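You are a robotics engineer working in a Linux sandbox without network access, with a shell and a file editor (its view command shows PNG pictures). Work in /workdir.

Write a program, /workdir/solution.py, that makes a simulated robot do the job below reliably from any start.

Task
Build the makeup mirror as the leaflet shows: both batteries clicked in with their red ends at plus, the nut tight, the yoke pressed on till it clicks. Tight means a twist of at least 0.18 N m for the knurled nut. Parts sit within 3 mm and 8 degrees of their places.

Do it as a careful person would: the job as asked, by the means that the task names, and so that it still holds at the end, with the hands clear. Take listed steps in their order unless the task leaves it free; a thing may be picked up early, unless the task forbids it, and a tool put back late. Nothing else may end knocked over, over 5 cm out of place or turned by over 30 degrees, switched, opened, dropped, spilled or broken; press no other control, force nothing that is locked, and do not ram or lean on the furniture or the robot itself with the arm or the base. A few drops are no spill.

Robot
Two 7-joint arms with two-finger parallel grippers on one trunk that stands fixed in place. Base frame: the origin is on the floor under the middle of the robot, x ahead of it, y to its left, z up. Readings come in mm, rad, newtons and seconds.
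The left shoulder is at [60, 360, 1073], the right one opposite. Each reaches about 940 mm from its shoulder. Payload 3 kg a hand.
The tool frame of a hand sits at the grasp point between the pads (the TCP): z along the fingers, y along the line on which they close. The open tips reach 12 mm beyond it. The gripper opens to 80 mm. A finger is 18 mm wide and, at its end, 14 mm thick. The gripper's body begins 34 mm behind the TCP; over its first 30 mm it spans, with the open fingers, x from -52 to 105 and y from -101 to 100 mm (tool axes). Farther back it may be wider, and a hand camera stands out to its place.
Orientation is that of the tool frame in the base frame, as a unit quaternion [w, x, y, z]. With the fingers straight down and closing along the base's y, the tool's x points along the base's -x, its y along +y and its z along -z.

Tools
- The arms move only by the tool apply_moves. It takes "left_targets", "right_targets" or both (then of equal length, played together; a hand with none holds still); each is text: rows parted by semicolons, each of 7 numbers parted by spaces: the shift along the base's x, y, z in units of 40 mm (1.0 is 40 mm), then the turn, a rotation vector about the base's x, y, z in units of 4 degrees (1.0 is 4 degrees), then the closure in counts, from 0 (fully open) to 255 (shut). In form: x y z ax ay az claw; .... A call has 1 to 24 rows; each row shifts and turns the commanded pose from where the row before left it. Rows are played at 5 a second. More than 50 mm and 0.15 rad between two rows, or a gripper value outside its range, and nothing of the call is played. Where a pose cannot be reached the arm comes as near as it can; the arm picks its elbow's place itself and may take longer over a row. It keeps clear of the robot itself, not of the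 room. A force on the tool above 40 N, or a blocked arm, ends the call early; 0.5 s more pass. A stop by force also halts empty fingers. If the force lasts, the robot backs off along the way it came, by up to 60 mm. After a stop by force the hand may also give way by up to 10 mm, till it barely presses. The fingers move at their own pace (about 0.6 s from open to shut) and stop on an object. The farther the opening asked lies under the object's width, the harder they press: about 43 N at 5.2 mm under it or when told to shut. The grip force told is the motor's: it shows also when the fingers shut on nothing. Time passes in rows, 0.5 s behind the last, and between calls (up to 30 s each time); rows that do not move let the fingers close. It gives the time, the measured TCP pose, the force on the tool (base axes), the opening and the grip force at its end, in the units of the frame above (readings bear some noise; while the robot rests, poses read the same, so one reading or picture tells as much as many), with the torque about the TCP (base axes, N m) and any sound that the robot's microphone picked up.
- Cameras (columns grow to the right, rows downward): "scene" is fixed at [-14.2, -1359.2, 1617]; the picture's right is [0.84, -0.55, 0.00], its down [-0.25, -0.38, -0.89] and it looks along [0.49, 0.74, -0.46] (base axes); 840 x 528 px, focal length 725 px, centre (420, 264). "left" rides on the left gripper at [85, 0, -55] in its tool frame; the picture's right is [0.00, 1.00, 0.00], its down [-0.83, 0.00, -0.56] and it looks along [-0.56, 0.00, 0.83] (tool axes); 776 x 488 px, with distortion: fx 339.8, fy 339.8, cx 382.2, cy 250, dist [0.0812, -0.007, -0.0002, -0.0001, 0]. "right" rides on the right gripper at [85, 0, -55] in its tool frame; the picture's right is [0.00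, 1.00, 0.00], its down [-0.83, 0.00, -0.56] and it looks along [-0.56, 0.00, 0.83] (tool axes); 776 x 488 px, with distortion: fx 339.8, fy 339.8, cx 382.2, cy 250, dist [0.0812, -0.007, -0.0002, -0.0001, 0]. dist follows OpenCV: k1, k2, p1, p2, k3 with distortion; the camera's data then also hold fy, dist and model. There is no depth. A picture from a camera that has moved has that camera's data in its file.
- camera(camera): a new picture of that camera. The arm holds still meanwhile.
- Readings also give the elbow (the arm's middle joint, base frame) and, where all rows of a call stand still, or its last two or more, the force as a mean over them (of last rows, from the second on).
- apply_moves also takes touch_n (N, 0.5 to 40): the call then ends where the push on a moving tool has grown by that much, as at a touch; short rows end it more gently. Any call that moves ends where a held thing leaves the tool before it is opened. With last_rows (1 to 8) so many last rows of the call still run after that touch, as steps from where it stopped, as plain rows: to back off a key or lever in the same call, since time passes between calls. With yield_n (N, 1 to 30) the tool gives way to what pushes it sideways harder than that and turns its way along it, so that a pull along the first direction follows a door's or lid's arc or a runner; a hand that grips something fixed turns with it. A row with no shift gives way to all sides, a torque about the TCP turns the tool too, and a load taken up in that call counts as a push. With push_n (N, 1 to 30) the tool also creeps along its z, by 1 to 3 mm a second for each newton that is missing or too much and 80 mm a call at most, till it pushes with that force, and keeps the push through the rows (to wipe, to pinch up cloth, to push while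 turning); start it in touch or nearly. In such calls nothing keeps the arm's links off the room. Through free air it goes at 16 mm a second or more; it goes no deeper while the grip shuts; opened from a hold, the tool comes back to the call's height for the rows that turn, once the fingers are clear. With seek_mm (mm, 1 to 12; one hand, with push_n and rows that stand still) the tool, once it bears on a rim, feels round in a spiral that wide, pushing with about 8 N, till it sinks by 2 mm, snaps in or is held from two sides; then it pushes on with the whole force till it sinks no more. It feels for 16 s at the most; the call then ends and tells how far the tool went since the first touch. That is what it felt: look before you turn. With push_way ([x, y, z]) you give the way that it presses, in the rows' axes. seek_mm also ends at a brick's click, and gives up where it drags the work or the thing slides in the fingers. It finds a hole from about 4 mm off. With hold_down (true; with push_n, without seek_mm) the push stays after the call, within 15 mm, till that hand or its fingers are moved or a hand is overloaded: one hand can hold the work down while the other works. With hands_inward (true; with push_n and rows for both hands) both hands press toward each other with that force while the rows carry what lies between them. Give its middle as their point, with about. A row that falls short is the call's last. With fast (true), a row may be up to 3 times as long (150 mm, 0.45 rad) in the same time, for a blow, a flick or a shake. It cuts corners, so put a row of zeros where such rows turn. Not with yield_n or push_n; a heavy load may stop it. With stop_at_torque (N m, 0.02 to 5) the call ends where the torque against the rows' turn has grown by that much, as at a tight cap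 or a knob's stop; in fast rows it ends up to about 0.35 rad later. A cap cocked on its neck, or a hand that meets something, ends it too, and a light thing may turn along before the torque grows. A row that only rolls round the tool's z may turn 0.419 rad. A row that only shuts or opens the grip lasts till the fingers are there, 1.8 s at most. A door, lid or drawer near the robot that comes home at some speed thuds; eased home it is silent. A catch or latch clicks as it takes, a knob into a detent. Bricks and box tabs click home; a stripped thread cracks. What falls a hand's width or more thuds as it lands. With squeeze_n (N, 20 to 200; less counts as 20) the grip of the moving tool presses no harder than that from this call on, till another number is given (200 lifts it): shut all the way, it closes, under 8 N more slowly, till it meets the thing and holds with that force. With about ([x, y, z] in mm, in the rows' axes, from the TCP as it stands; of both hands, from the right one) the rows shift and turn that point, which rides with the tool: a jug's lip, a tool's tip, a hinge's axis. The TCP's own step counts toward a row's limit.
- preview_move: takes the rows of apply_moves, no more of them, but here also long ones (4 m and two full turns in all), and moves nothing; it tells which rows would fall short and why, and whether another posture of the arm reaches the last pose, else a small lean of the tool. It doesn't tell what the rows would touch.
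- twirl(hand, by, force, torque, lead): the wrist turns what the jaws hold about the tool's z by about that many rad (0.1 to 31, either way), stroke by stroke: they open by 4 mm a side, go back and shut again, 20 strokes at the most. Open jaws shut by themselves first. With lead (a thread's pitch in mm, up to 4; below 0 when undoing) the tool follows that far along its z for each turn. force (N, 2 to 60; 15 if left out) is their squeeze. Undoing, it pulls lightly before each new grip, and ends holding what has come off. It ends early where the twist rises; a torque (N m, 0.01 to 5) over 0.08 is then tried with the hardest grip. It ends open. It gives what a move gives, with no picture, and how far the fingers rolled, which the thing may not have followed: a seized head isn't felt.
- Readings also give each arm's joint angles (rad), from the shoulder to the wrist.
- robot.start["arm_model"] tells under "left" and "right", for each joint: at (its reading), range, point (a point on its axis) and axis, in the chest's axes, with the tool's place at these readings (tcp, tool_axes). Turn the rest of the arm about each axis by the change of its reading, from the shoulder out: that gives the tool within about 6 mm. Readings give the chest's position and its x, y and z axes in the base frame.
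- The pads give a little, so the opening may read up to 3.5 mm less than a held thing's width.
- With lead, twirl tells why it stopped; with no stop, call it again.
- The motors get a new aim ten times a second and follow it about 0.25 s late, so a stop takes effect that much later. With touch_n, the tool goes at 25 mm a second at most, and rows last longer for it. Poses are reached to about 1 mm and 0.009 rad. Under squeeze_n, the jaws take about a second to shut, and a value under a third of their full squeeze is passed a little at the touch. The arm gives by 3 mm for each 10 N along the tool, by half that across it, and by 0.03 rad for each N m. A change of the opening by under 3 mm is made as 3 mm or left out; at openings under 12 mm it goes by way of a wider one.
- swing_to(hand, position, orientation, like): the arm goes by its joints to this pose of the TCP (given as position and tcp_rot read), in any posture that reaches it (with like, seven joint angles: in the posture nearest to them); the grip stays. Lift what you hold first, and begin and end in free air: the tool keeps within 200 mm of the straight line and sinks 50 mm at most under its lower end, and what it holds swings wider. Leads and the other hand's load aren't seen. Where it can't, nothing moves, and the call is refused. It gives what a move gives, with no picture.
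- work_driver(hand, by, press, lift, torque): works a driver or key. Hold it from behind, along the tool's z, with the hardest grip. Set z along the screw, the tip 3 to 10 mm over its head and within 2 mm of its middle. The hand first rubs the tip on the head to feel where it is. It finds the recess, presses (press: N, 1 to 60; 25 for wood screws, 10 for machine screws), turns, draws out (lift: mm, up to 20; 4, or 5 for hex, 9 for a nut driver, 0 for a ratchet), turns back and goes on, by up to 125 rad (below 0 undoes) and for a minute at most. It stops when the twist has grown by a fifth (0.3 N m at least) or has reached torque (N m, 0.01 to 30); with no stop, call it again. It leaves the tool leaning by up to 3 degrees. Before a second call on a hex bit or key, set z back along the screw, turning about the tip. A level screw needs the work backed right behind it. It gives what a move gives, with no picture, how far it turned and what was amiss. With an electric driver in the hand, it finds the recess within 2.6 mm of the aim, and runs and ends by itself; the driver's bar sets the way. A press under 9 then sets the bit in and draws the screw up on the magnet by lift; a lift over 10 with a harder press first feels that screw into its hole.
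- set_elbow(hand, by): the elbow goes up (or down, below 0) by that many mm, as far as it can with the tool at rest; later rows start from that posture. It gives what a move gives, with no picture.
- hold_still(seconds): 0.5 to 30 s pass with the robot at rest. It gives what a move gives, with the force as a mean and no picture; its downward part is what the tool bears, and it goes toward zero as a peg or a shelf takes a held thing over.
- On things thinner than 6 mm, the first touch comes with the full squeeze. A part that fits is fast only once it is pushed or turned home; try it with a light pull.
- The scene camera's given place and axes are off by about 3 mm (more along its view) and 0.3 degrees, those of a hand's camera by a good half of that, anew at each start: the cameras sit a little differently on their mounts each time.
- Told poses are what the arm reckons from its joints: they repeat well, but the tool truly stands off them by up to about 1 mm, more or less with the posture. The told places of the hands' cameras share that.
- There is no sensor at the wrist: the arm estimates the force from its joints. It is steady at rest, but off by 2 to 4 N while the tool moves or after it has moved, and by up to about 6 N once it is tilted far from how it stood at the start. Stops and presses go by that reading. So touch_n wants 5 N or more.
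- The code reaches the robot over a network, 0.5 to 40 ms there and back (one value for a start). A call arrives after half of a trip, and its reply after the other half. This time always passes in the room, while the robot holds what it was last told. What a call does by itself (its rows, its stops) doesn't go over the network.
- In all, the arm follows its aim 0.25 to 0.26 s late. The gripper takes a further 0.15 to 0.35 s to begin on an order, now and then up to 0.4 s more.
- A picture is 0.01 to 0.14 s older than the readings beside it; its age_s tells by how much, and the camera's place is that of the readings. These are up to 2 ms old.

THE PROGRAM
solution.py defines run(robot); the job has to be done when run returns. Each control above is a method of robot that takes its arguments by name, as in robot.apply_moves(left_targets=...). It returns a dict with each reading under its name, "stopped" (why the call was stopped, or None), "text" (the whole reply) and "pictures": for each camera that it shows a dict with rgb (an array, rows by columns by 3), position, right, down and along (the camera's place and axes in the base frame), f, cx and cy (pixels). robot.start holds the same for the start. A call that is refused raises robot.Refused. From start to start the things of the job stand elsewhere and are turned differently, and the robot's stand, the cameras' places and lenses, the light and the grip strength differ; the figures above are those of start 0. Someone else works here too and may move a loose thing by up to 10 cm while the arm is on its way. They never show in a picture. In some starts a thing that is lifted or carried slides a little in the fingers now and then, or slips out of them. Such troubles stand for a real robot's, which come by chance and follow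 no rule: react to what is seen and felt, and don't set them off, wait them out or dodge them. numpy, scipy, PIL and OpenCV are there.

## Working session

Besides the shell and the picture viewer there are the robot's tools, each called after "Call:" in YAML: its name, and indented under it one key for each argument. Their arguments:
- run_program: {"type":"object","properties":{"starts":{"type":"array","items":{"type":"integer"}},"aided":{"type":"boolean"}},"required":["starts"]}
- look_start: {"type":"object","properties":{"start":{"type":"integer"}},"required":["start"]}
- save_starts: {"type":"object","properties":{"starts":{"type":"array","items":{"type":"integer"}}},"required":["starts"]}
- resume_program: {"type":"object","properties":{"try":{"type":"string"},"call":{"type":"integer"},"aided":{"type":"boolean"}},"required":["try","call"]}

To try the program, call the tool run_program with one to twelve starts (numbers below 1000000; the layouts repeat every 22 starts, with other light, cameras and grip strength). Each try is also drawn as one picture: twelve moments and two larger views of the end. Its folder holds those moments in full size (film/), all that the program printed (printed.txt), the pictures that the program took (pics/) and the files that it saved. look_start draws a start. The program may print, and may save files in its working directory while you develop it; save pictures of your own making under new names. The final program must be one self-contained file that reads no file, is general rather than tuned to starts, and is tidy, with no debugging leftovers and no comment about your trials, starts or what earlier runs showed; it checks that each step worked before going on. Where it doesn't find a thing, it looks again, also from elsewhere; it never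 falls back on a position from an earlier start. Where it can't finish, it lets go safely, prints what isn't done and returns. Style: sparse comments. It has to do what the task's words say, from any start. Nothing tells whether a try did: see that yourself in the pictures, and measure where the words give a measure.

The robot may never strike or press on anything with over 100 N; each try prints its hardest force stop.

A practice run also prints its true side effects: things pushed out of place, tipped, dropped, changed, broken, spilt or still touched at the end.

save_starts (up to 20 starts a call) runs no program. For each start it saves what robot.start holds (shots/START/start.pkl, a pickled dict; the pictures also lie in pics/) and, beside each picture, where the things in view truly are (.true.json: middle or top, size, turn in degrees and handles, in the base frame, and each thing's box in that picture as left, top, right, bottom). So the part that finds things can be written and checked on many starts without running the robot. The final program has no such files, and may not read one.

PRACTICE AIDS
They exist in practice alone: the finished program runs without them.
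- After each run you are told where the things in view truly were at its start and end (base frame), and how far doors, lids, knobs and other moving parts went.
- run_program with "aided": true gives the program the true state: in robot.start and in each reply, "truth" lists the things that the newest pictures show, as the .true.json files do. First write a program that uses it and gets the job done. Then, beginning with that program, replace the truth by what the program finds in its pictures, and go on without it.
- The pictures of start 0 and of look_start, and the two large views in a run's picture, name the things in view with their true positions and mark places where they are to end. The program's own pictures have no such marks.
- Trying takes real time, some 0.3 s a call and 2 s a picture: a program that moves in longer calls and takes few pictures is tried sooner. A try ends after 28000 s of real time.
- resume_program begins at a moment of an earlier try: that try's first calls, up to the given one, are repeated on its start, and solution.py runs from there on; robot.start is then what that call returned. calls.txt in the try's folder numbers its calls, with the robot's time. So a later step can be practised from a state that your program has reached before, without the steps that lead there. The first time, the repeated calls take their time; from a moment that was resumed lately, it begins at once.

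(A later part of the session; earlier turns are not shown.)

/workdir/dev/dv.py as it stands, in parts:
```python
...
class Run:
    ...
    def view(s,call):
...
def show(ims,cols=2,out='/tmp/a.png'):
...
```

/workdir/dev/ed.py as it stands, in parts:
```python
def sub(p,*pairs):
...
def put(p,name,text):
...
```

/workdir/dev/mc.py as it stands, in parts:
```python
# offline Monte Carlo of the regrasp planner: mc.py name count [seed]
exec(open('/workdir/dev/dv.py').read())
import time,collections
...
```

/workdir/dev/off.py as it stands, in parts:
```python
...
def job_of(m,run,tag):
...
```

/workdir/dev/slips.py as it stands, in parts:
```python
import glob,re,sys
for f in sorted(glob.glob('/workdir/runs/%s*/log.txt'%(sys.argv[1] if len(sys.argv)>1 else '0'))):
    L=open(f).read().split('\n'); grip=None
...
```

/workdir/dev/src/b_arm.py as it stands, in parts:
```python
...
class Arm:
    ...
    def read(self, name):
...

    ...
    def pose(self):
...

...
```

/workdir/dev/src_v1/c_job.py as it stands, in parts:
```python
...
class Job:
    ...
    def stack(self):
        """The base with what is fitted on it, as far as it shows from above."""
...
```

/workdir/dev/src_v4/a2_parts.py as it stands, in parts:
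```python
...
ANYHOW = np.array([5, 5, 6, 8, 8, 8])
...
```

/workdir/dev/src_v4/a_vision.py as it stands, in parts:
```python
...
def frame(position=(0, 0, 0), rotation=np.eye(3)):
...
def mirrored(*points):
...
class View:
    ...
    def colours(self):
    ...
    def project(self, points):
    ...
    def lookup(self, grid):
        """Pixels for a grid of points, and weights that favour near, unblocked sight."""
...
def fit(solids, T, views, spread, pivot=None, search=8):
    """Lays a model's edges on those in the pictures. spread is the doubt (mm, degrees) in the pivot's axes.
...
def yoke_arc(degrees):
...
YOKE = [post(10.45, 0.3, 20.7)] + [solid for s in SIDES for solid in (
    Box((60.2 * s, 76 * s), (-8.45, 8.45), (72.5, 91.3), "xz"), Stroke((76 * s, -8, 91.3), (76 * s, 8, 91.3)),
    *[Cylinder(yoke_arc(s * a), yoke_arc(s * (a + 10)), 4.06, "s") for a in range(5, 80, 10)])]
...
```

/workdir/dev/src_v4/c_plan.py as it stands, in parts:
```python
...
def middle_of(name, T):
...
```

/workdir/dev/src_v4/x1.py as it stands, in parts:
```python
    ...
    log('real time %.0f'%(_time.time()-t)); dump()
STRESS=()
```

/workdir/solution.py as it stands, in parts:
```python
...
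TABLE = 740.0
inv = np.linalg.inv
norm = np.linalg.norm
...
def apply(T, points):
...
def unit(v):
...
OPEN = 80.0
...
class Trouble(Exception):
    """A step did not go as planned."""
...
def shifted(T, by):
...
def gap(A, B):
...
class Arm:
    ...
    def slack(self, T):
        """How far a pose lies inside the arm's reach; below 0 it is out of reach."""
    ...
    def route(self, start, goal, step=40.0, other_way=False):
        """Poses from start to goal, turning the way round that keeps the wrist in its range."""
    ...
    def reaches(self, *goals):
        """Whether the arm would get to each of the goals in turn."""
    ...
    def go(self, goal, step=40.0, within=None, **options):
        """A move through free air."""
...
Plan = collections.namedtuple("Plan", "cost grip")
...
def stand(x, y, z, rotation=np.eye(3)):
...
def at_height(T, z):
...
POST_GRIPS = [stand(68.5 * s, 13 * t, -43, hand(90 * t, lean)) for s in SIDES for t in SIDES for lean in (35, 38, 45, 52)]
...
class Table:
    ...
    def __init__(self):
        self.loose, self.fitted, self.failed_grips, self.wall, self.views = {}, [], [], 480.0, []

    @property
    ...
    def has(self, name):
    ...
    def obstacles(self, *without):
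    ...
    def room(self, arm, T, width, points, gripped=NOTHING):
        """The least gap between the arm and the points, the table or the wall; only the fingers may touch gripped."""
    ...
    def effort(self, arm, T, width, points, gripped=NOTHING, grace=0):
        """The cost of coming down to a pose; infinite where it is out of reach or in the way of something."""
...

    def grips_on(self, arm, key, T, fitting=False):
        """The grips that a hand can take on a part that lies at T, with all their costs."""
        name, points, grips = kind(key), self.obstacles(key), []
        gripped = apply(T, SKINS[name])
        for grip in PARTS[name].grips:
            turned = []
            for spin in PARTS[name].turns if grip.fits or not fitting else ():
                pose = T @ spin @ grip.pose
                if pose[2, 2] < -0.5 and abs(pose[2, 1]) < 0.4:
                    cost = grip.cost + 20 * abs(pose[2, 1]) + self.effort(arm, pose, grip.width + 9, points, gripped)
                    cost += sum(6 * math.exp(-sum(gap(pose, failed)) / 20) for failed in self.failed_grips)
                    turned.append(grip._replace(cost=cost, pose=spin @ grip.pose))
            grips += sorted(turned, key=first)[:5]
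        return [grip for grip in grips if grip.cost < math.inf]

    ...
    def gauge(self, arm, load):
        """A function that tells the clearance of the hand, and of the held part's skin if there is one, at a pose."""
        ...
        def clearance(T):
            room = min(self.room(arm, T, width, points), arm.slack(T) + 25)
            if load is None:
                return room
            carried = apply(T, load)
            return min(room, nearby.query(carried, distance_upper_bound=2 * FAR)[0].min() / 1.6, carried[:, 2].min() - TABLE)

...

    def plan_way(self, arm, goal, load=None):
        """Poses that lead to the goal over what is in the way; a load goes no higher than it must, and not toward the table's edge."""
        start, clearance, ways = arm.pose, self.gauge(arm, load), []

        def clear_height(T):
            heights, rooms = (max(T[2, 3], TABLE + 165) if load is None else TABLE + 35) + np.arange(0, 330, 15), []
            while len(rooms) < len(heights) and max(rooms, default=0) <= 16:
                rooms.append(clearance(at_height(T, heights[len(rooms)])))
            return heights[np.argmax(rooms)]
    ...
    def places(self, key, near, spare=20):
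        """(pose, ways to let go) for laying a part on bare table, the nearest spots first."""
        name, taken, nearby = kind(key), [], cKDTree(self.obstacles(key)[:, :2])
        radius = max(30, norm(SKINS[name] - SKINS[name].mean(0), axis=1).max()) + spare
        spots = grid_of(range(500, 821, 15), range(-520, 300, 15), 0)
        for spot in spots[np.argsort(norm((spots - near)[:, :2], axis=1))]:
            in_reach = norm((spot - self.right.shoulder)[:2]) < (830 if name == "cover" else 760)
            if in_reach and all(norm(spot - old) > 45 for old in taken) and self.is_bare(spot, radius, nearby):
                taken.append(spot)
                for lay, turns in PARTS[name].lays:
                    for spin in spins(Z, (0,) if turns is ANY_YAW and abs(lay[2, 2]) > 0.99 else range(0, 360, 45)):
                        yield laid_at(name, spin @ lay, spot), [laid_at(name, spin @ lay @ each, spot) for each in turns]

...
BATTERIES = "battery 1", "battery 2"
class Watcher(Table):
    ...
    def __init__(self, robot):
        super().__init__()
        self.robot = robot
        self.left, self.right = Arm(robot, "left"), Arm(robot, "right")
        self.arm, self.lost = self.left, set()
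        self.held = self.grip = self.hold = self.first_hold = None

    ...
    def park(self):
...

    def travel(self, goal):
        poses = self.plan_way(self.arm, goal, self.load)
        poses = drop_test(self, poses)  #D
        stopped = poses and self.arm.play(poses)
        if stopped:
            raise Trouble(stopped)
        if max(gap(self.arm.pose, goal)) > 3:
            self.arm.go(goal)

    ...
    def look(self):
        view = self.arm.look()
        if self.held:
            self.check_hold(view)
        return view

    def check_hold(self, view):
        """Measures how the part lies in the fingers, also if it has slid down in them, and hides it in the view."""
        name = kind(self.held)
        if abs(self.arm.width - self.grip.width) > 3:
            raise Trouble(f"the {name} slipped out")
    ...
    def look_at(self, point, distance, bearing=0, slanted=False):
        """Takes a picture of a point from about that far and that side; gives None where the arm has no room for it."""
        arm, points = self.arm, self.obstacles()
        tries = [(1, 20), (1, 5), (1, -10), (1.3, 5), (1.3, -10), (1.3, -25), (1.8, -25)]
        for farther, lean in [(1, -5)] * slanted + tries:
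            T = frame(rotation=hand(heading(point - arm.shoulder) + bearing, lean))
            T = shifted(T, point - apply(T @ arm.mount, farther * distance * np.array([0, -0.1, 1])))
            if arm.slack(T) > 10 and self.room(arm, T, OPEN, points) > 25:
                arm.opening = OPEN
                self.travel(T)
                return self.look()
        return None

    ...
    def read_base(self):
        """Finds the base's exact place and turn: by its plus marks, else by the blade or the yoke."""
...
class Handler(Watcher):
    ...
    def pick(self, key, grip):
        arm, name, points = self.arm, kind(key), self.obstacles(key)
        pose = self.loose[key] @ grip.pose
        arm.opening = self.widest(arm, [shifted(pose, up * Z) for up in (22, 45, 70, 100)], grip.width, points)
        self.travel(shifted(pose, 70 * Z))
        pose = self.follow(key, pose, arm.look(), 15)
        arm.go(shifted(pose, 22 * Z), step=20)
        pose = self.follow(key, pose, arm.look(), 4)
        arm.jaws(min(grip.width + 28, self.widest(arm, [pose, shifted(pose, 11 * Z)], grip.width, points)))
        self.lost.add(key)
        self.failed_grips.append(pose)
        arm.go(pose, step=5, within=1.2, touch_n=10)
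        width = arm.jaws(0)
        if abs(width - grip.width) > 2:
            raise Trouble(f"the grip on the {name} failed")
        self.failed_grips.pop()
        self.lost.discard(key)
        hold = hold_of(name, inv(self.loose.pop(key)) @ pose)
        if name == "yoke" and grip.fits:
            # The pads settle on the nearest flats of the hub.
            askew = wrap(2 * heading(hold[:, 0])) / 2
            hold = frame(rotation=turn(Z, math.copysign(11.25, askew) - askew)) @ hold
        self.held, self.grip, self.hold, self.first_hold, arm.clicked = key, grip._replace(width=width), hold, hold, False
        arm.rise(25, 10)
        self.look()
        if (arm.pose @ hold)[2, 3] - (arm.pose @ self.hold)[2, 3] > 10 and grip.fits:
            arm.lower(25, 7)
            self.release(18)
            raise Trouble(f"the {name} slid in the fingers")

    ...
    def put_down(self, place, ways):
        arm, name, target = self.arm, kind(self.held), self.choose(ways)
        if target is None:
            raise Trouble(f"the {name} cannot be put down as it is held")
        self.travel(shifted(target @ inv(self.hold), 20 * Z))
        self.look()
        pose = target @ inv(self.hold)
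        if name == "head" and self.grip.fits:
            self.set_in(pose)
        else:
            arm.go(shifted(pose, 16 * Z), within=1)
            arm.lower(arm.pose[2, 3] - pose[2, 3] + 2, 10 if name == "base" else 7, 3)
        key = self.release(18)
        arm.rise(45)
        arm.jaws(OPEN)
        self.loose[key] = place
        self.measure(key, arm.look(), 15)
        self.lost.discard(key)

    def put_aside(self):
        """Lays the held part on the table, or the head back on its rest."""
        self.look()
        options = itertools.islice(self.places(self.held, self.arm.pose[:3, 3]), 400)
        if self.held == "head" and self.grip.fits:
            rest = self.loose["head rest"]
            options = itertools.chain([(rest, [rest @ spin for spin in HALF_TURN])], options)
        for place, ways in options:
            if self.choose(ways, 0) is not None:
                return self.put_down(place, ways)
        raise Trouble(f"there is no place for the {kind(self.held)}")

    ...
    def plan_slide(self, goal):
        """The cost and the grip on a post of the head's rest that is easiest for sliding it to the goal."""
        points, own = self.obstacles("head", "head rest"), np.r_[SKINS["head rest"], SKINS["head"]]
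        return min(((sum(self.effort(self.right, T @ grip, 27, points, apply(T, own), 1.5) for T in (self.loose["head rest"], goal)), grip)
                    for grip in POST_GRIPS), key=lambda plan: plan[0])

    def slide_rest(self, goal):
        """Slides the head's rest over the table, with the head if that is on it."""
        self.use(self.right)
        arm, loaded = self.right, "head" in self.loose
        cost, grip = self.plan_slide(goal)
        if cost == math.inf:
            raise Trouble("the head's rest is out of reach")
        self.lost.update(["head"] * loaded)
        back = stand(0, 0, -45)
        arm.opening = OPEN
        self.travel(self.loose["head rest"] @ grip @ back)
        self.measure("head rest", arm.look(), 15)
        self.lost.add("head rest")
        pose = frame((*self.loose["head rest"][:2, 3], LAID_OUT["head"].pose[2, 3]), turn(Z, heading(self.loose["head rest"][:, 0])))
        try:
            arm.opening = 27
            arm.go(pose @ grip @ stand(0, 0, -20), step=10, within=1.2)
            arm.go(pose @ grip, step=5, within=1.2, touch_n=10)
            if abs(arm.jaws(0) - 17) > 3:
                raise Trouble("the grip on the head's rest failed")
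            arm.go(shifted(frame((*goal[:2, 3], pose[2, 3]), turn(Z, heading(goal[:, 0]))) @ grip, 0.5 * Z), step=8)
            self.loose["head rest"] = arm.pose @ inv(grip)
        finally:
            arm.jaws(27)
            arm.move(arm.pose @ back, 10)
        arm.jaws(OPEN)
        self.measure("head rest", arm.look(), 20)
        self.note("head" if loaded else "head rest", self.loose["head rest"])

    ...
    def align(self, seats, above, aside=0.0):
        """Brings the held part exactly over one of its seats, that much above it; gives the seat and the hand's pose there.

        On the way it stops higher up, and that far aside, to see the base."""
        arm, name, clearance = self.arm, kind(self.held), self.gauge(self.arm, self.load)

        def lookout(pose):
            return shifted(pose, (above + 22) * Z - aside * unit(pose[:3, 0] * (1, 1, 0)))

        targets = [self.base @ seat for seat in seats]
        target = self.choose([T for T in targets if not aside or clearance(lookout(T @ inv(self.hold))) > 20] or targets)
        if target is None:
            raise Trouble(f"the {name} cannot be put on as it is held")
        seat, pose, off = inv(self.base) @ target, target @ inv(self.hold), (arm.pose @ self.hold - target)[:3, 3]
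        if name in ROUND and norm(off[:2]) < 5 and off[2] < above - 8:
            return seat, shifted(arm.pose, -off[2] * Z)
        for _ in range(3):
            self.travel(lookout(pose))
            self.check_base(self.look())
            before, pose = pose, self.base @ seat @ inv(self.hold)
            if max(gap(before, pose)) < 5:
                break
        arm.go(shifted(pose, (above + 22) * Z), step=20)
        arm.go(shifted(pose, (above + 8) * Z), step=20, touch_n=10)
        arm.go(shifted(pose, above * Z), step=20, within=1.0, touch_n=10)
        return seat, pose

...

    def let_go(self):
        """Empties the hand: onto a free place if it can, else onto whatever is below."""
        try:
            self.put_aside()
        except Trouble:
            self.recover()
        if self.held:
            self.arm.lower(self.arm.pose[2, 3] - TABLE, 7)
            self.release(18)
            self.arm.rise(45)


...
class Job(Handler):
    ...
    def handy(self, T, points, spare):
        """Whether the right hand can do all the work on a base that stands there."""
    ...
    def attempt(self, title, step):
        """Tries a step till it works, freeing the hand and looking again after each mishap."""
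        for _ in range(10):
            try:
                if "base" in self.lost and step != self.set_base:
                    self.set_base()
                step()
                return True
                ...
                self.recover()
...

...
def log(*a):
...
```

```bash
cd /workdir; python3 - <<'E'
import sys; sys.path.insert(0,'dev')
from ed import *
sub('c_plan','''        self.loose, self.fitted, self.failed_grips, self.wall, self.views = {}, [], [], 480.0, []
''','''        self.loose, self.lost, self.fitted, self.failed_grips, self.wall, self.views = {}, set(), [], [], 480.0, []
''',
'''                    cost += sum(6 * math.exp(-sum(gap(pose, failed)) / 20) for failed in self.failed_grips)
                    turned.append(grip._replace(cost=cost, pose=spin @ grip.pose))
''','''                    turned.append(grip._replace(cost=cost + self.distrust(pose), pose=spin @ grip.pose))
''',
'''    def grips_on(self''','''    def distrust(self, pose):
        return sum(6 * math.exp(-sum(gap(pose, failed)) / 20) for failed in self.failed_grips)

    def grips_on(self''',
'''            room = min(self.room(arm, T, width, points), arm.slack(T) + 25)
''','''            room = self.room(arm, T, width, points)
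''',
'''            if in_reach and all(''','''            if "base" in self.lost and norm((spot - self.base[:3, 3])[:2]) < 170 + radius:
                continue
            if in_reach and all(''')
put('c_plan','plan_way','''    def plan_way(self, arm, goal, load=None, onward=()):
        """Poses that lead to the goal over what is in the way, and leave the arm fit for the onward poses.

        A load goes no higher than it must, and not toward the table's edge."""
        start, clearance, ways = arm.pose, self.gauge(arm, load), []

        def clear_height(T):
            lowest = max(T[2, 3], TABLE + 165) if load is None or "base" in self.lost else TABLE + 35
            heights, rooms = lowest + np.arange(0, 330, 15), []
            while len(rooms) < len(heights) and max(rooms, default=0) <= 16:
                T = at_height(T, heights[len(rooms)])
                rooms.append(min(clearance(T), arm.slack(T) + 25))
            return heights[np.argmax(rooms)]

        def drawn_in(T, by):
            x, y, z = T[:3, 3] + by * unit((arm.shoulder - T[:3, 3]) * (1, 1, 0))
            return stand(x if load is None else max(x, min(T[0, 3], 590)), y, z, T[:3, :3])

        for other_way, inward in itertools.product((False, True), (0, 70, 140)):
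            near, far = drawn_in(start, inward), drawn_in(goal, inward)
            track = arm.route(near, far, 30, other_way)
            track = [start] + (arm.route(start, near, 30) + track + arm.route(far, goal, 30) if inward else track)
            heights, index = np.array([clear_height(T) for T in track]), np.arange(len(track))
            heights[[0, -1]] = np.maximum(heights[[0, -1]], (start[2, 3], goal[2, 3]))
            heights = (heights - 30 * np.maximum(abs(index - index[:, None]) - 1, 0)).max(1)
            track = [at_height(T, height) for T, height in zip(track, heights)]
            up, down = (arm.route(a, b) if gap(a, b)[0] > 0.01 else [] for a, b in ((start, track[0]), (track[-1], goal)))
            poses = up + track[1:] + down
            least, misses = min(map(clearance, track)), arm.misses(poses)
            if least > 0 and 0 not in misses:
                ways.append((min(least - 12, 0) - 5 * len(misses) - 20 * (not arm.reaches(*onward, by=poses)), poses))
                if ways[-1][0] == 0:
                    log('way', other_way, inward, round(least), heights[::2].round())  #D
                    return poses
        if not ways:
            raise Trouble("there is no free way")
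        log('way poor', [round(way[0]) for way in ways])  #D
        return max(ways, key=first)[1]
''')
sub('d_job','''        self.arm, self.lost = self.left, set()
''','''        self.arm = self.left
''',
'''    def travel(self, goal):
        poses = self.plan_way(self.arm, goal, self.load)
''','''    def travel(self, goal, *onward):
        poses = self.plan_way(self.arm, goal, self.load, onward)
''',
'''        arm, points = self.arm, self.obstacles()
        tries''','''        arm, clearance = self.arm, self.gauge(self.arm, self.load)
        tries''',
'''            if arm.slack(T) > 10 and self.room(arm, T, OPEN, points) > 25:
                arm.opening = OPEN
''','''            if arm.slack(T) > 10 and clearance(T) > 25:
                arm.opening = 0 if self.held else OPEN
''',
'''        self.travel(shifted(pose, 70 * Z))
''','''        self.travel(shifted(pose, 70 * Z), pose)
''',
'''        self.travel(shifted(target @ inv(self.hold), 20 * Z))
''','''        self.travel(shifted(target @ inv(self.hold), 20 * Z), target @ inv(self.hold))
''',
'''            arm.go(shifted(pose, 16 * Z), within=1)
''','''            arm.go(shifted(pose, 16 * Z), within=1, touch_n=10)
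''',
'''            self.travel(lookout(pose))
''','''            self.travel(lookout(pose), pose)
''',
'''        return min(((sum(self.effort(self.right, T @ grip, 27, points, apply(T, own), 1.5) for T in (self.loose["head rest"], goal)), grip)
                    for grip in POST_GRIPS), key=lambda plan: plan[0])
''','''        rest = self.loose["head rest"]
        return min((Plan(sum(self.effort(self.right, T @ grip, 27, points, apply(T, own), 1.5) for T in (rest, goal))
                         + self.distrust(rest @ grip), grip) for grip in POST_GRIPS), key=first)
''',
'''        self.travel(self.loose["head rest"] @ grip @ back)
''','''        self.failed_grips.append(self.loose["head rest"] @ grip)
        self.travel(self.loose["head rest"] @ grip @ back, self.loose["head rest"] @ grip, goal @ grip, goal @ grip @ back)
''',
'''            self.loose["head rest"] = arm.pose @ inv(grip)
        finally:
''','''            self.loose["head rest"] = arm.pose @ inv(grip)
            self.failed_grips.pop()
        finally:
''',
'''        if self.held:
            self.put_aside()
        self.read_base()
        points, base = self.obstacles("base"), self.base
        if self.handy(base, points, 3) or self.has("cover"):
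            return
        nearby = cKDTree(points[:, :2])
''','''        if self.held and self.held not in BATTERIES:
            self.put_aside()
        self.read_base()
        if self.has("cover") or self.handy(self.base, self.obstacles("base"), 3):
            return
        if self.held:
            self.put_aside()
        points, base = self.obstacles("base"), self.base
        nearby = cKDTree(points[:, :2])
''',
'''        for _ in range(10):
            try:
                if "base"''','''        for failures in range(10):
            try:
                if failures in (4, 7):
                    self.start_afresh()
                if "base"''',
'''    def let_go(self):''','''    def start_afresh(self):
        if self.held:
            self.put_aside()
        self.park()

    def let_go(self):''')
E
dev/mk x1; grep -n '"base" in self.lost' solution.py
```

```text
1820 lines
951:            lowest = max(T[2, 3], TABLE + 165) if load is None or "base" in self.lost else TABLE + 35
998:            if "base" in self.lost and norm((spot - self.base[:3, 3])[:2]) < 170 + radius:
1721:                if "base" in self.lost and step != self.set_base:
```

```bash
cd /workdir; python3 - <<'E'
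import sys; sys.path.insert(0,'dev')
from ed import *
sub('x1','STRESS=()',"STRESS=('yoke','head')")
E
dev/mk x1
```

```text
1820 lines
```

Call:
run_program:
  starts: [22,27,2,3,4,7]
  aided: true

```text
start 22: the program ran to its end; ended at 592 s after 398 calls; force stops 0; side effects: none; picture: runs/033_start22/film.png
truly, at the start (base frame, mm): mirror base middle [769.0, -129.0, 794.0], turned 3.0 degrees; battery cover middle [863.0, 87.0, 759.0], turned 119.0 degrees; column middle [647.0, -167.0, 752.0], turned -60.0 degrees; mirror head middle [913.0, -521.0, 813.0], turned -76.0 degrees; battery middle [648.0, 5.0, 755.0], turned -93.0 degrees; battery middle [692.0, 3.0, 755.0], turned 87.0 degrees; knurled nut middle [702.0, 102.0, 746.0], turned 33.0 degrees; yoke middle [637.0, -433.0, 797.0], turned -58.0 degrees; yoke rest middle [637.0, -433.0, 752.0], turned -58.0 degrees; battery rest middle [670.0, 4.0, 746.0], turned -93.0 degrees
truly, at the end (base frame, mm): mirror base middle [774.0, -127.0, 794.0], turned -21.0 degrees; battery cover middle [775.0, -127.0, 775.0], turned 114.0 degrees; column middle [773.0, -127.0, 807.0], turned -80.0 degrees; mirror head middle [913.0, -521.0, 813.0], turned -76.0 degrees; knurled nut middle [774.0, -127.0, 826.0], turned -27.0 degrees; yoke middle [632.0, -380.0, 753.0], turned -39.0 degrees; yoke rest middle [638.0, -432.0, 752.0], turned -61.0 degrees
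the yoke: dropped on purpose
the yoke: the yoke cannot be gripped where it is
the yoke: the yoke cannot be gripped where it is
the yoke: the yoke cannot be gripped where it is
the yoke: the yoke cannot be gripped where it is
the yoke: the yoke cannot be gripped where it is
the yoke: the yoke cannot be gripped where it is
the yoke: the yoke cannot be gripped where it is
the yoke: the yoke cannot be gripped where it is
the yoke: the yoke cannot be gripped where it is
Not done: the yoke, the mirror head, putting the head's rest back

start 27: the program ran to its end; ended at 1327 s after 873 calls; force stops 0; side effects: none; picture: runs/033_start27/film.png
truly, at the start (base frame, mm): mirror base middle [666.0, -227.0, 794.0], turned -177.0 degrees; battery cover middle [837.0, -140.0, 759.0], turned -176.0 degrees; column middle [763.0, -1.0, 752.0], turned 67.0 degrees; mirror head middle [953.0, -515.0, 813.0], turned -89.0 degrees; battery middle [596.0, -61.0, 755.0], turned -86.0 degrees; battery middle [640.0, -57.0, 755.0], turned 94.0 degrees; knurled nut middle [753.0, 88.0, 746.0], turned -50.0 degrees; yoke middle [733.0, -456.0, 797.0], turned -106.0 degrees; yoke rest middle [733.0, -456.0, 752.0], turned -106.0 degrees; battery rest middle [618.0, -59.0, 746.0], turned -86.0 degrees; mirror rest middle [953.0, -515.0, 779.0], turned -89.0 degrees
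truly, at the end (base frame, mm): mirror base middle [667.0, -223.0, 794.0], turned 173.0 degrees; battery cover middle [667.0, -222.0, 775.0], turned 131.0 degrees; column middle [667.0, -222.0, 807.0], turned -24.0 degrees; mirror head middle [953.0, -515.0, 813.0], turned -89.0 degrees; battery middle [664.0, -250.0, 767.0], turned 174.0 degrees; battery middle [670.0, -196.0, 767.0], turned 172.0 degrees; knurled nut middle [667.0, -223.0, 826.0], turned 160.0 degrees; yoke middle [694.0, -238.0, 784.0], turned -5.0 degrees; yoke rest middle [734.0, -456.0, 752.0], turned -111.0 degrees
the yoke: dropped on purpose
the yoke: the yoke was not found
the yoke: the yoke was not found
the yoke: the yoke was not found
the yoke: the yoke was not found
the yoke: the yoke was not found
the yoke: the yoke was not found
the yoke: the yoke was not found
the yoke: the yoke was not found
the yoke: the yoke was not found
Not done: the yoke, the mirror head, putting the head's rest back

start 2: the program ran to its end; ended at 576 s after 396 calls; force stops 0; side effects: none; picture: runs/033_start2/film.png
truly, at the start (base frame, mm): mirror base middle [740.0, -76.0, 794.0], turned -114.0 degrees; battery cover middle [643.0, 217.0, 759.0], turned 168.0 degrees; column middle [597.0, -88.0, 752.0], turned -48.0 degrees; mirror head middle [770.0, -533.0, 813.0], turned -81.0 degrees; battery middle [485.0, 14.0, 755.0], turned -94.0 degrees; battery middle [529.0, 10.0, 755.0], turned 86.0 degrees; knurled nut middle [756.0, 86.0, 746.0], turned 45.0 degrees; yoke middle [582.0, -342.0, 797.0], turned -100.0 degrees; yoke rest middle [582.0, -342.0, 752.0], turned -100.0 degrees; mirror rest middle [770.0, -533.0, 779.0], turned -81.0 degrees; battery rest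 middle [507.0, 12.0, 746.0], turned -94.0 degrees
truly, at the end (base frame, mm): mirror base middle [739.0, -71.0, 794.0], turned -128.0 degrees; battery cover middle [739.0, -71.0, 775.0], turned 40.0 degrees; column middle [739.0, -71.0, 807.0], turned -66.0 degrees; mirror head middle [740.0, -71.0, 919.0], turned 52.0 degrees; battery middle [760.0, -88.0, 767.0], turned -127.0 degrees; battery middle [718.0, -55.0, 767.0], turned -128.0 degrees; knurled nut middle [739.0, -71.0, 826.0], turned 13.0 degrees; yoke middle [739.0, -71.0, 880.0], turned -128.0 degrees; yoke rest middle [582.0, -342.0, 752.0], turned -105.0 degrees
the second battery: stopped in row 19 (right hand): the held thing left the tool; the comm
the column: stopped in row 6 (right hand): the held thing left the tool; the comma
the yoke: dropped on purpose
the mirror head: dropped on purpose
The mirror is built.

start 3: the program ran to its end; ended at 1365 s after 886 calls; force stops 2, the hardest at 42 N; side effects: none; picture: runs/033_start3/film.png
truly, at the start (base frame, mm): mirror base middle [674.0, -212.0, 794.0], turned -101.0 degrees; battery cover middle [723.0, 16.0, 759.0], turned -101.0 degrees; column middle [566.0, -121.0, 752.0], turned 26.0 degrees; mirror head middle [774.0, -492.0, 813.0], turned -81.0 degrees; battery middle [552.0, -18.0, 755.0], turned -90.0 degrees; battery middle [596.0, -18.0, 755.0], turned 90.0 degrees; knurled nut middle [590.0, 173.0, 746.0], turned -120.0 degrees; yoke middle [596.0, -417.0, 797.0], turned -103.0 degrees; yoke rest middle [596.0, -417.0, 752.0], turned -103.0 degrees; mirror rest middle [774.0, -492.0, 779.0], turned -81.0 degrees; battery rest middle [574.0, -18.0, 746.0], turned -90.0 degrees
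truly, at the end (base frame, mm): mirror base middle [671.0, -221.0, 794.0], turned -108.0 degrees; battery cover middle [670.0, -220.0, 775.0], turned -108.0 degrees; column middle [670.0, -221.0, 807.0], turned 8.0 degrees; mirror head middle [774.0, -492.0, 813.0], turned -81.0 degrees; battery middle [696.0, -229.0, 767.0], turned -108.0 degrees; battery middle [645.0, -213.0, 768.0], turned -109.0 degrees; knurled nut middle [671.0, -221.0, 826.0], turned -156.0 degrees; yoke middle [618.0, -335.0, 784.0], turned -119.0 degrees; yoke rest middle [595.0, -417.0, 752.0], turned -104.0 degrees
the yoke: dropped on purpose
the yoke: the yoke was not found
the yoke: the yoke was not found
the yoke: the yoke was not found
the yoke: the yoke was not found
the yoke: the yoke was not found
the yoke: the yoke was not found
the yoke: the yoke was not found
the yoke: the yoke was not found
the yoke: the yoke was not found
Not done: the yoke, the mirror head, putting the head's rest back

start 4: the program ran to its end; ended at 279 s after 211 calls; force stops 0; side effects: none; picture: runs/033_start4/film.png
truly, at the start (base frame, mm): mirror base middle [767.0, -266.0, 794.0], turned -167.0 degrees; battery cover middle [770.0, 29.0, 759.0], turned -105.0 degrees; column middle [610.0, -154.0, 752.0], turned -73.0 degrees; mirror head middle [787.0, -490.0, 813.0], turned -59.0 degrees; battery middle [578.0, 15.0, 755.0], turned -103.0 degrees; battery middle [621.0, 5.0, 755.0], turned 77.0 degrees; knurled nut middle [738.0, 306.0, 746.0], turned -164.0 degrees; yoke middle [613.0, -415.0, 797.0], turned -116.0 degrees; battery rest middle [600.0, 10.0, 746.0], turned -103.0 degrees; yoke rest middle [613.0, -415.0, 752.0], turned -116.0 degrees
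truly, at the end (base frame, mm): mirror base middle [767.0, -266.0, 794.0], turned -167.0 degrees; battery cover middle [770.0, 29.0, 759.0], turned -105.0 degrees; column middle [610.0, -154.0, 752.0], turned -73.0 degrees; mirror head middle [787.0, -490.0, 813.0], turned -59.0 degrees; battery middle [773.0, -292.0, 767.0], turned -167.0 degrees; battery middle [757.0, -255.0, 763.0], turned -114.0 degrees; knurled nut middle [738.0, 306.0, 746.0], turned -164.0 degrees; yoke middle [613.0, -415.0, 797.0], turned -116.0 degrees; yoke rest middle [613.0, -415.0, 752.0], turned -116.0 degrees
the first battery: stopped in row 11 (right hand): the held thing left the tool; the comm
the second battery: stopped in row 20 (right hand): the held thing left the tool; the comm
the second battery: the battery cannot be gripped where it is
the second battery: the battery cannot be gripped where it is
the second battery: the battery cannot be gripped where it is
the second battery: the battery cannot be gripped where it is
the second battery: the battery cannot be gripped where it is
the second battery: the battery cannot be gripped where it is
the second battery: the battery cannot be gripped where it is
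the second battery: the battery cannot be gripped where it is
the second battery: the battery cannot be gripped where it is
Not done: the second battery, the cover, the column, the nut, tightening the nut, reading the blade, the yoke, the mirror head, putting the head's rest back

start 7: the program ran to its end; ended at 1303 s after 876 calls; force stops 0; side effects: none; picture: runs/033_start7/film.png
truly, at the start (base frame, mm): mirror base middle [783.0, -191.0, 794.0], turned -130.0 degrees; battery cover middle [680.0, 264.0, 759.0], turned 67.0 degrees; column middle [785.0, 50.0, 752.0], turned 140.0 degrees; mirror head middle [837.0, -406.0, 813.0], turned -69.0 degrees; battery middle [663.0, 19.0, 755.0], turned -53.0 degrees; battery middle [698.0, 45.0, 755.0], turned 127.0 degrees; knurled nut middle [548.0, 128.0, 746.0], turned 151.0 degrees; yoke middle [582.0, -273.0, 797.0], turned -78.0 degrees; yoke rest middle [582.0, -273.0, 752.0], turned -78.0 degrees; battery rest middle [680.0, 32.0, 746.0], turned -53.0 degrees; mirror leaflet middle [967.0, 179.0, 873.0], turned -100.0 degrees
truly, at the end (base frame, mm): mirror base middle [781.0, -192.0, 794.0], turned -145.0 degrees; battery cover middle [781.0, -191.0, 775.0], turned -48.0 degrees; column middle [781.0, -192.0, 807.0], turned 66.0 degrees; mirror head middle [837.0, -406.0, 813.0], turned -69.0 degrees; battery middle [796.0, -214.0, 767.0], turned -146.0 degrees; battery middle [766.0, -170.0, 767.0], turned -145.0 degrees; knurled nut middle [781.0, -192.0, 826.0], turned 87.0 degrees; yoke middle [835.0, -232.0, 775.0], turned -125.0 degrees; yoke rest middle [580.0, -273.0, 752.0], turned -80.0 degrees
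the yoke: dropped on purpose
the yoke: the yoke was not found
the yoke: the yoke was not found
the yoke: the yoke was not found
the yoke: the yoke was not found
the yoke: the yoke was not found
the yoke: the yoke was not found
the yoke: the yoke was not found
the yoke: the yoke was not found
the yoke: the yoke was not found
Not done: the yoke, the mirror head, putting the head's rest back
```

```bash
cd /workdir; cat > /tmp/v.py <<'E'
exec(open('/workdir/dev/dv.py').read())
ims=[]
for run,name in (('033_start22','yoke'),('033_start27','yoke'),('033_start3','yoke'),('033_start7','yoke'),('033_start4','battery'),('033_start2','mirror head')):
    r=Run(run); L=open(r.dir+'/log.txt').read().split('\n')
    c=int([l for l in L if ('DROPPED '+name.split()[-1]) in l or (name=='battery' and 'TROUBLE the second battery stopped' in l)][0][1:].split(']')[0])
    calls=[k for k in sorted(r.calls) if k>c][:3]
    for k in calls[:2]:
        v=r.view(k); t=[t for t in v.truth if t['name']==name][-1]
        p=v.project(np.array([t['centre']]))[0]; s=2.0
        M=np.array([[-s,0,200+s*p[0]],[0,-s,200+s*p[1]]]); im=cv2.warpAffine(v.picture['rgb'],M,(400,400),flags=cv2.INTER_CUBIC)
        cv2.putText(im,run[4:],(5,15),0,.5,(255,255,0)); ims.append(im)
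    print(run,t, [l[:80] for l in L if 'DROPPED' in l])
show(ims,4)
E
python3 /tmp/v.py
```

```text
033_start22 {'name': 'yoke', 'centre': [632.0, -380.0, 753.0], 'size': [153.0, 22.0, 91.0], 'yaw': -39.0, 'tilt': 86, 'foot_top_z': [732.0, 774.0]} ['[280] DROPPED yoke (684.3 -334.0 789.9)']
033_start27 {'name': 'yoke', 'centre': [694.0, -238.0, 784.0], 'size': [153.0, 22.0, 91.0], 'yaw': -5.0, 'tilt': 107, 'foot_top_z': [738.0, 830.0]} ['[248] DROPPED yoke (682.1 -274.9 880.3)']
033_start3 {'name': 'yoke', 'centre': [618.0, -335.0, 784.0], 'size': [153.0, 22.0, 91.0], 'yaw': -119.0, 'tilt': 28, 'foot_top_z': [708.0, 861.0]} ['[245] DROPPED yoke (632.0 -320.3 849.9)']
033_start7 {'name': 'yoke', 'centre': [835.0, -232.0, 775.0], 'size': [153.0, 22.0, 91.0], 'yaw': -125.0, 'tilt': 128, 'foot_top_z': [738.0, 811.0]} ['[240] DROPPED yoke (773.9 -194.7 895.1)']
033_start4 {'name': 'battery', 'centre': [757.0, -255.0, 763.0], 'size': [50.0, 14.0, 14.0], 'yaw': -114.0, 'tilt': 125, 'foot_top_z': [753.0, 773.0]} []
033_start2 {'name': 'mirror head', 'centre': [740.0, -71.0, 919.0], 'size': [144.0, 16.0, 116.0], 'yaw': 52.0, 'tilt': 0, 'foot_top_z': [861.0, 977.0]} ['[288] DROPPED yoke (640.6 -245.5 775.0)', '[356] DROPPED head (736.2 -74.6 1045.0)']
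```

View /tmp/a.png

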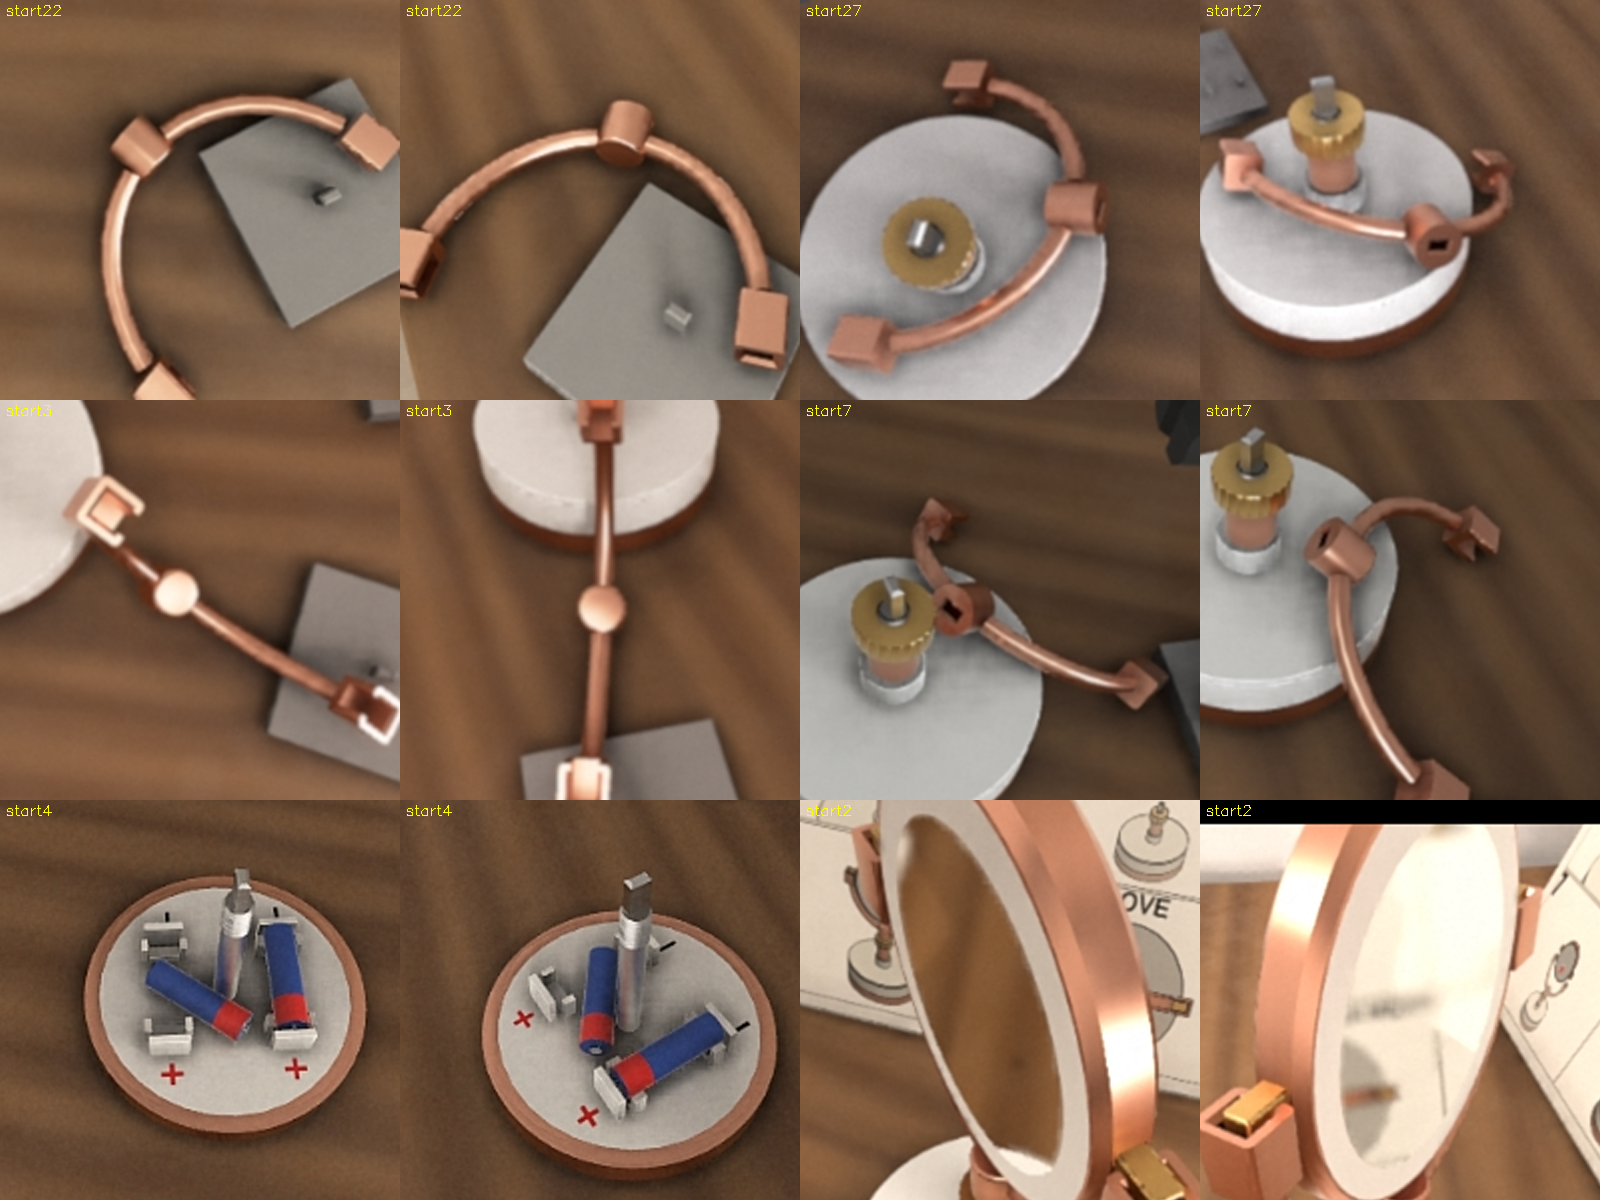

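```bash
cd /workdir; python3 dev/slips.py 033; grep -E "plan |TROUBLE|DROPPED|confirm|sightings|hold yoke|left to go|click|seat " runs/033_start2/log.txt | awk -F'[][]' '$2>=280' | cut -c1-150; dev/sm 033_start2[27] "rest goes|poor|preview|TROUBLE the [cnfs]"; grep -h "passed its limit" runs/033_start3/log.txt | cut -c1-140
```

```text
033_start2  the second battery dt 6 dz 54 dxy 301 row 19 
033_start2  the column dt 4 dz 104 dxy 74 row 6 
033_start4  the first battery dt 4 dz 83 dxy 248 row 11 
033_start4  the second battery dt 7 dz 105 dxy 281 row 20 
[282] hold yoke 0.66 0.66 (0.2 0.3 -0.6 1.0 -0.4 0.4) (0.2 0.3 -0.6 1.0 -0.4 0.4)
[288] DROPPED yoke (640.6 -245.5 775.0)
[288] TROUBLE the yoke dropped on purpose
[298] sightings yoke 0.36 (641.1 -246.8 739.1) z1.0 0.21 (638.3 -255.4 752.0) z1.0 0.11 (643.5 -233.4 752.0) z1.0 0.10 (647.4 -227.7 739.6) z1.0 0.08 
[301] confirm 0.53 0.55
[303] plan right yoke 6.5 w 20.9 yaw 46 tilt 0 yaw 31 tilt 0
[314] hold yoke 0.64 0.64 (-0.9 0.4 -0.2 1.0 -0.1 1.0) (-0.9 0.4 -0.1 1.1 -0.1 1.0)
[319] hold yoke 0.60 0.59 (-1.0 0.6 0.0 1.9 -0.5 0.2) (-1.1 0.6 0.1 2.0 -0.5 0.2)
[323] left to go 12.3
[324] hold yoke 0.61 0.63 (-1.2 0.6 0.1 1.8 -0.4 0.1) (-1.4 0.4 0.2 1.0 -0.3 0.8)
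[326] left to go 0.2
[333] click True height 1.6
[337] seat yoke 0.75 (-0.3 -0.4 0.1 -0.3 1.1 1.4)
[339] plan right head 0.6 w 16.0 yaw -81 tilt 0 yaw 51 tilt 0
[356] DROPPED head (736.2 -74.6 1045.0)
[356] TROUBLE the mirror head dropped on purpose
[365] sightings head 0.18 (744.3 -67.4 916.8) z1.0 0.09 (719.9 -91.6 917.7) z1.0 0.09 (906.9 37.6 812.6) z1.0 0.06 (827.0 -60.3 812.7) z1.0 0.05 (745.
[371] sightings head 0.14 (785.7 148.0 813.0) z1.0 0.13 (775.6 117.5 812.9) z1.0 0.09 (730.5 -73.4 918.8) z1.0 0.08 (752.7 -60.8 919.0) z1.0 0.08 (806
[377] sightings head 
[384] sightings head 0.03 (517.1 72.1 813.2) z1.0 0.02 (507.4 109.2 813.5) z1.0 0.02 (507.1 86.9 813.0) z1.0 0.02 (718.7 -20.5 919.0) z1.0 0.01 (701.6
[390] sightings head 0.33 (741.4 -71.8 917.9) z1.0 0.09 (724.6 -8.4 813.4) z1.0 0.09 (693.8 -69.8 812.8) z1.0 0.08 (719.8 -37.9 812.8) z1.0 0.05 (783.
[393] confirm 0.56 0.55
[394] seat head 0.74 (-0.7 0.4 0.2 0.1 -0.9 -0.1)
== 033_start22

== 033_start27

[77]   mv r t113 21 (646.6 -208.3 790.7) y169 e (0.8 0.1 21.6) 0.0 F (-1.4 0.0 5.6) Tz -0.01 w0.5 touch_n=39 ['stopped in row 17 (right hand
[78]   mv r t115 11 (647.0 -209.0 788.0) y170 e (0.4 -0.7 19.3) 0.5 F (0.6 0.5 -0.2) Tz -0.02 w0.0 touch_n=39 ['heard: snap', 'stopped in ro
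```

```bash
cd /workdir; cat > /tmp/t.py <<'E'
exec(open('/workdir/dev/dv.py').read())
import time
from scipy import ndimage
TUMBLED={"yoke":[("copper",[yoke_arc(a) for a in range(-75,76,10)]+mirrored((68,0,75),(68,0,87))[::1]+[(0,0,4),(0,0,17)])]}
def tumble(probes, views, area, known, count=12, cell=3):
    axes=[np.arange(low,high,cell) for low,high in (*area,(TABLE,TABLE+153))]
    grid=np.stack(np.meshgrid(*axes,indexing="ij"),-1)
    lookups=[view.lookup(grid.reshape(len(grid),-1,3)) for view in views]
    fields=[]
    for colour,points in probes:
        total=sum(weight*cv2.remap(view.colours[colour],pixels,None,cv2.INTER_LINEAR) for view,(pixels,weight) in zip(views,lookups))
        filled=(total/(sum(weight for _,weight in lookups)+1)).reshape(grid.shape[:3])>0.6
        filled[filled]=cKDTree(known).query(grid[filled])[0]>6
        if not filled.any(): return []
        fields.append((ndimage.distance_transform_edt(~filled,cell),np.array(points,float),grid[filled]))
    print('filled',len(fields[0][2]))
    def misfit(turns,places,scale):
        total=0
        for field,points,_ in fields:
            cells=((points@turns.as_matrix().transpose(0,2,1)+places[:,None]-grid[0,0,0])/cell)
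            d=ndimage.map_coordinates(field,np.moveaxis(cells,-1,0),order=1,cval=50)
            total=total+(d*d/(d*d+scale**2)).mean(1)
        return total/len(fields)
    dice=np.random.default_rng(0); n=8000
    _,points,cloud=fields[0]
    turns=Rot.random(n,dice); places=dice.choice(cloud,n)-turns.apply(dice.choice(points,n))
    size=norm(points-points.mean(0),axis=1).max()
    for scale in (20,12,7,4,2.5):
        costs=misfit(turns,places,scale)
        for _ in range(14):
            step=0.5*scale*dice.random((len(places),1))
            new_turns=Rot.from_rotvec(1.5*step/size*dice.normal(size=places.shape))*turns
            new_places=places+step*dice.normal(size=places.shape)+turns.apply(points.mean(0))-new_turns.apply(points.mean(0))
            new=misfit(new_turns,new_places,scale); better=new<costs
            if better.any(): turns[better]=new_turns[better]; places[better]=new_places[better]; costs[better]=new[better]
        best=np.argsort(costs)[:len(costs)//3]
        turns,places,costs=turns[best],places[best],costs[best]
    return [(1-c,frame(p,R)) for c,p,R in zip(costs,places,turns.as_matrix())][:count]
for run in ('033_start22','033_start27','033_start3','033_start7'):
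    r=Run(run); L=open(r.dir+'/log.txt').read().split('\n')
    l=[l for l in L if 'DROPPED yoke' in l][0]; c=int(l[1:].split(']')[0]); spot=np.array([float(x) for x in l.split('(')[1][:-1].split()])
    j=off.job_of(m,run,'gave up'); calls=[k for k in sorted(r.calls) if k>c][:26]
    views=[r.view(k) for k in calls]
    def aim(v): d=v.pose[:3,:3]@[0,-0.1,1]; return v.eye+d*(740-v.eye[2])/d[2]
    views=[v for v in views if norm((aim(v)-spot)[:2])<40 and norm(v.eye-aim(v))>300][:4]
    for v in views: v.wood=j.right.wood
    t=[t for t in views[0].truth if t['name']=='yoke'][0]; t0=time.time()
    for nv in (2,3,4):
      found=tumble(TUMBLED['yoke'],views[:nv],[(x-200,x+200) for x in spot[:2]],j.obstacles('yoke'))
      out=[]
      for s,T in found[:5]:
        T,share=fit(YOKE,T,views[:nv],ANYHOW,frame(middle_of('yoke',T)),10); out.append('%.2f %.2f d%.1f t%.0f'%(s,share,norm(apply(T,45.5*Z)-t['centre']),np.degrees(np.arccos(T[2,2]))))
      print(run,len(views[:nv]),'%.1fs'%(time.time()-t0),t['tilt'],out); t0=time.time()
E
python3 /tmp/t.py
```

```text
filled 6213
033_start22 2 1.3s 86 ['0.94 0.65 d2.0 t88', '0.89 0.57 d0.5 t86', '0.89 0.60 d3.8 t89', '0.87 0.58 d2.1 t84', '0.85 0.58 d3.2 t89']
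filled 5313
033_start22 3 1.6s 86 ['0.96 0.66 d2.5 t87', '0.96 0.65 d2.4 t87', '0.96 0.65 d2.1 t88', '0.95 0.62 d3.9 t88', '0.94 0.66 d2.1 t87']
filled 5160
033_start22 4 2.0s 86 ['0.98 0.65 d2.0 t88', '0.98 0.65 d2.0 t88', '0.96 0.64 d2.0 t88', '0.94 0.65 d2.0 t88', '0.94 0.65 d2.0 t88']
filled 4000
033_start27 2 1.3s 107 ['1.00 0.63 d1.5 t107', '0.99 0.62 d1.5 t107', '0.99 0.63 d1.5 t107', '0.99 0.63 d1.5 t107', '0.99 0.63 d1.5 t107']
filled 4910
033_start27 3 1.7s 107 ['1.00 0.63 d0.5 t107', '1.00 0.63 d0.4 t107', '1.00 0.63 d0.3 t107', '1.00 0.63 d0.6 t107', '1.00 0.63 d0.5 t107']
filled 3650
033_start27 4 2.1s 107 ['1.00 0.58 d0.4 t107', '1.00 0.58 d0.4 t107', '1.00 0.57 d0.5 t107', '1.00 0.57 d0.7 t107', '1.00 0.58 d0.4 t107']
filled 4640
033_start3 2 1.3s 28 ['0.85 0.28 d40.2 t32', '0.83 0.29 d28.1 t18', '0.81 0.30 d8.4 t3', '0.81 0.27 d26.7 t21', '0.81 0.30 d28.3 t18']
filled 3752
033_start3 3 1.6s 28 ['0.92 0.26 d38.0 t43', '0.91 0.22 d25.9 t55', '0.91 0.20 d47.2 t73', '0.90 0.25 d32.5 t52', '0.89 0.20 d30.6 t58']
filled 2452
033_start3 4 1.9s 28 ['0.77 0.34 d10.0 t16', '0.76 0.29 d18.2 t11', '0.75 0.25 d20.6 t29', '0.75 0.29 d11.0 t5', '0.75 0.26 d21.1 t18']
filled 8465
033_start7 2 1.4s 128 ['1.00 0.61 d2.7 t128', '1.00 0.61 d2.6 t128', '1.00 0.61 d2.7 t128', '0.99 0.61 d2.6 t128', '0.98 0.61 d2.5 t128']
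filled 7730
033_start7 3 1.7s 128 ['1.00 0.58 d2.8 t128', '1.00 0.58 d2.8 t128', '1.00 0.58 d2.8 t128', '1.00 0.58 d2.8 t128', '1.00 0.58 d2.8 t128']
filled 7063
033_start7 4 2.1s 128 ['1.00 0.57 d1.8 t128', '1.00 0.57 d2.8 t128', '1.00 0.57 d1.8 t128', '1.00 0.56 d2.9 t128', '1.00 0.57 d2.5 t128']
```

```bash
cd /workdir; cat > /tmp/t2.py <<'E'
exec(open('/tmp/t.py').read().split("for run in (")[0])
run='033_start3'
r=Run(run); L=open(r.dir+'/log.txt').read().split('\n')
l=[l for l in L if 'DROPPED yoke' in l][0]; c=int(l[1:].split(']')[0]); spot=np.array([float(x) for x in l.split('(')[1][:-1].split()])
j=off.job_of(m,run,'gave up'); calls=[k for k in sorted(r.calls) if k>c][:26]
views=[r.view(k) for k in calls]
def aim(v): d=v.pose[:3,:3]@[0,-0.1,1]; return v.eye+d*(740-v.eye[2])/d[2]
views=[v for v in views if norm((aim(v)-spot)[:2])<40 and norm(v.eye-aim(v))>300][:4]
ims=[];im2=[]
for v in views:
    v.wood=j.right.wood; p=v.project(np.array([[618,-335,784.]]))[0]; s=1.5
    M=np.array([[-s,0,175+s*p[0]],[0,-s,175+s*p[1]]])
    ims.append(cv2.warpAffine(v.picture['rgb'],M,(350,350),flags=cv2.INTER_CUBIC)); im2.append(cv2.cvtColor(cv2.warpAffine(np.uint8(255*v.colours['copper']),M,(350,350)),cv2.COLOR_GRAY2RGB))
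show(ims+im2,4); print(j.right.wood)
E
python3 /tmp/t2.py
```

```text
[114.  78.  53.]
```

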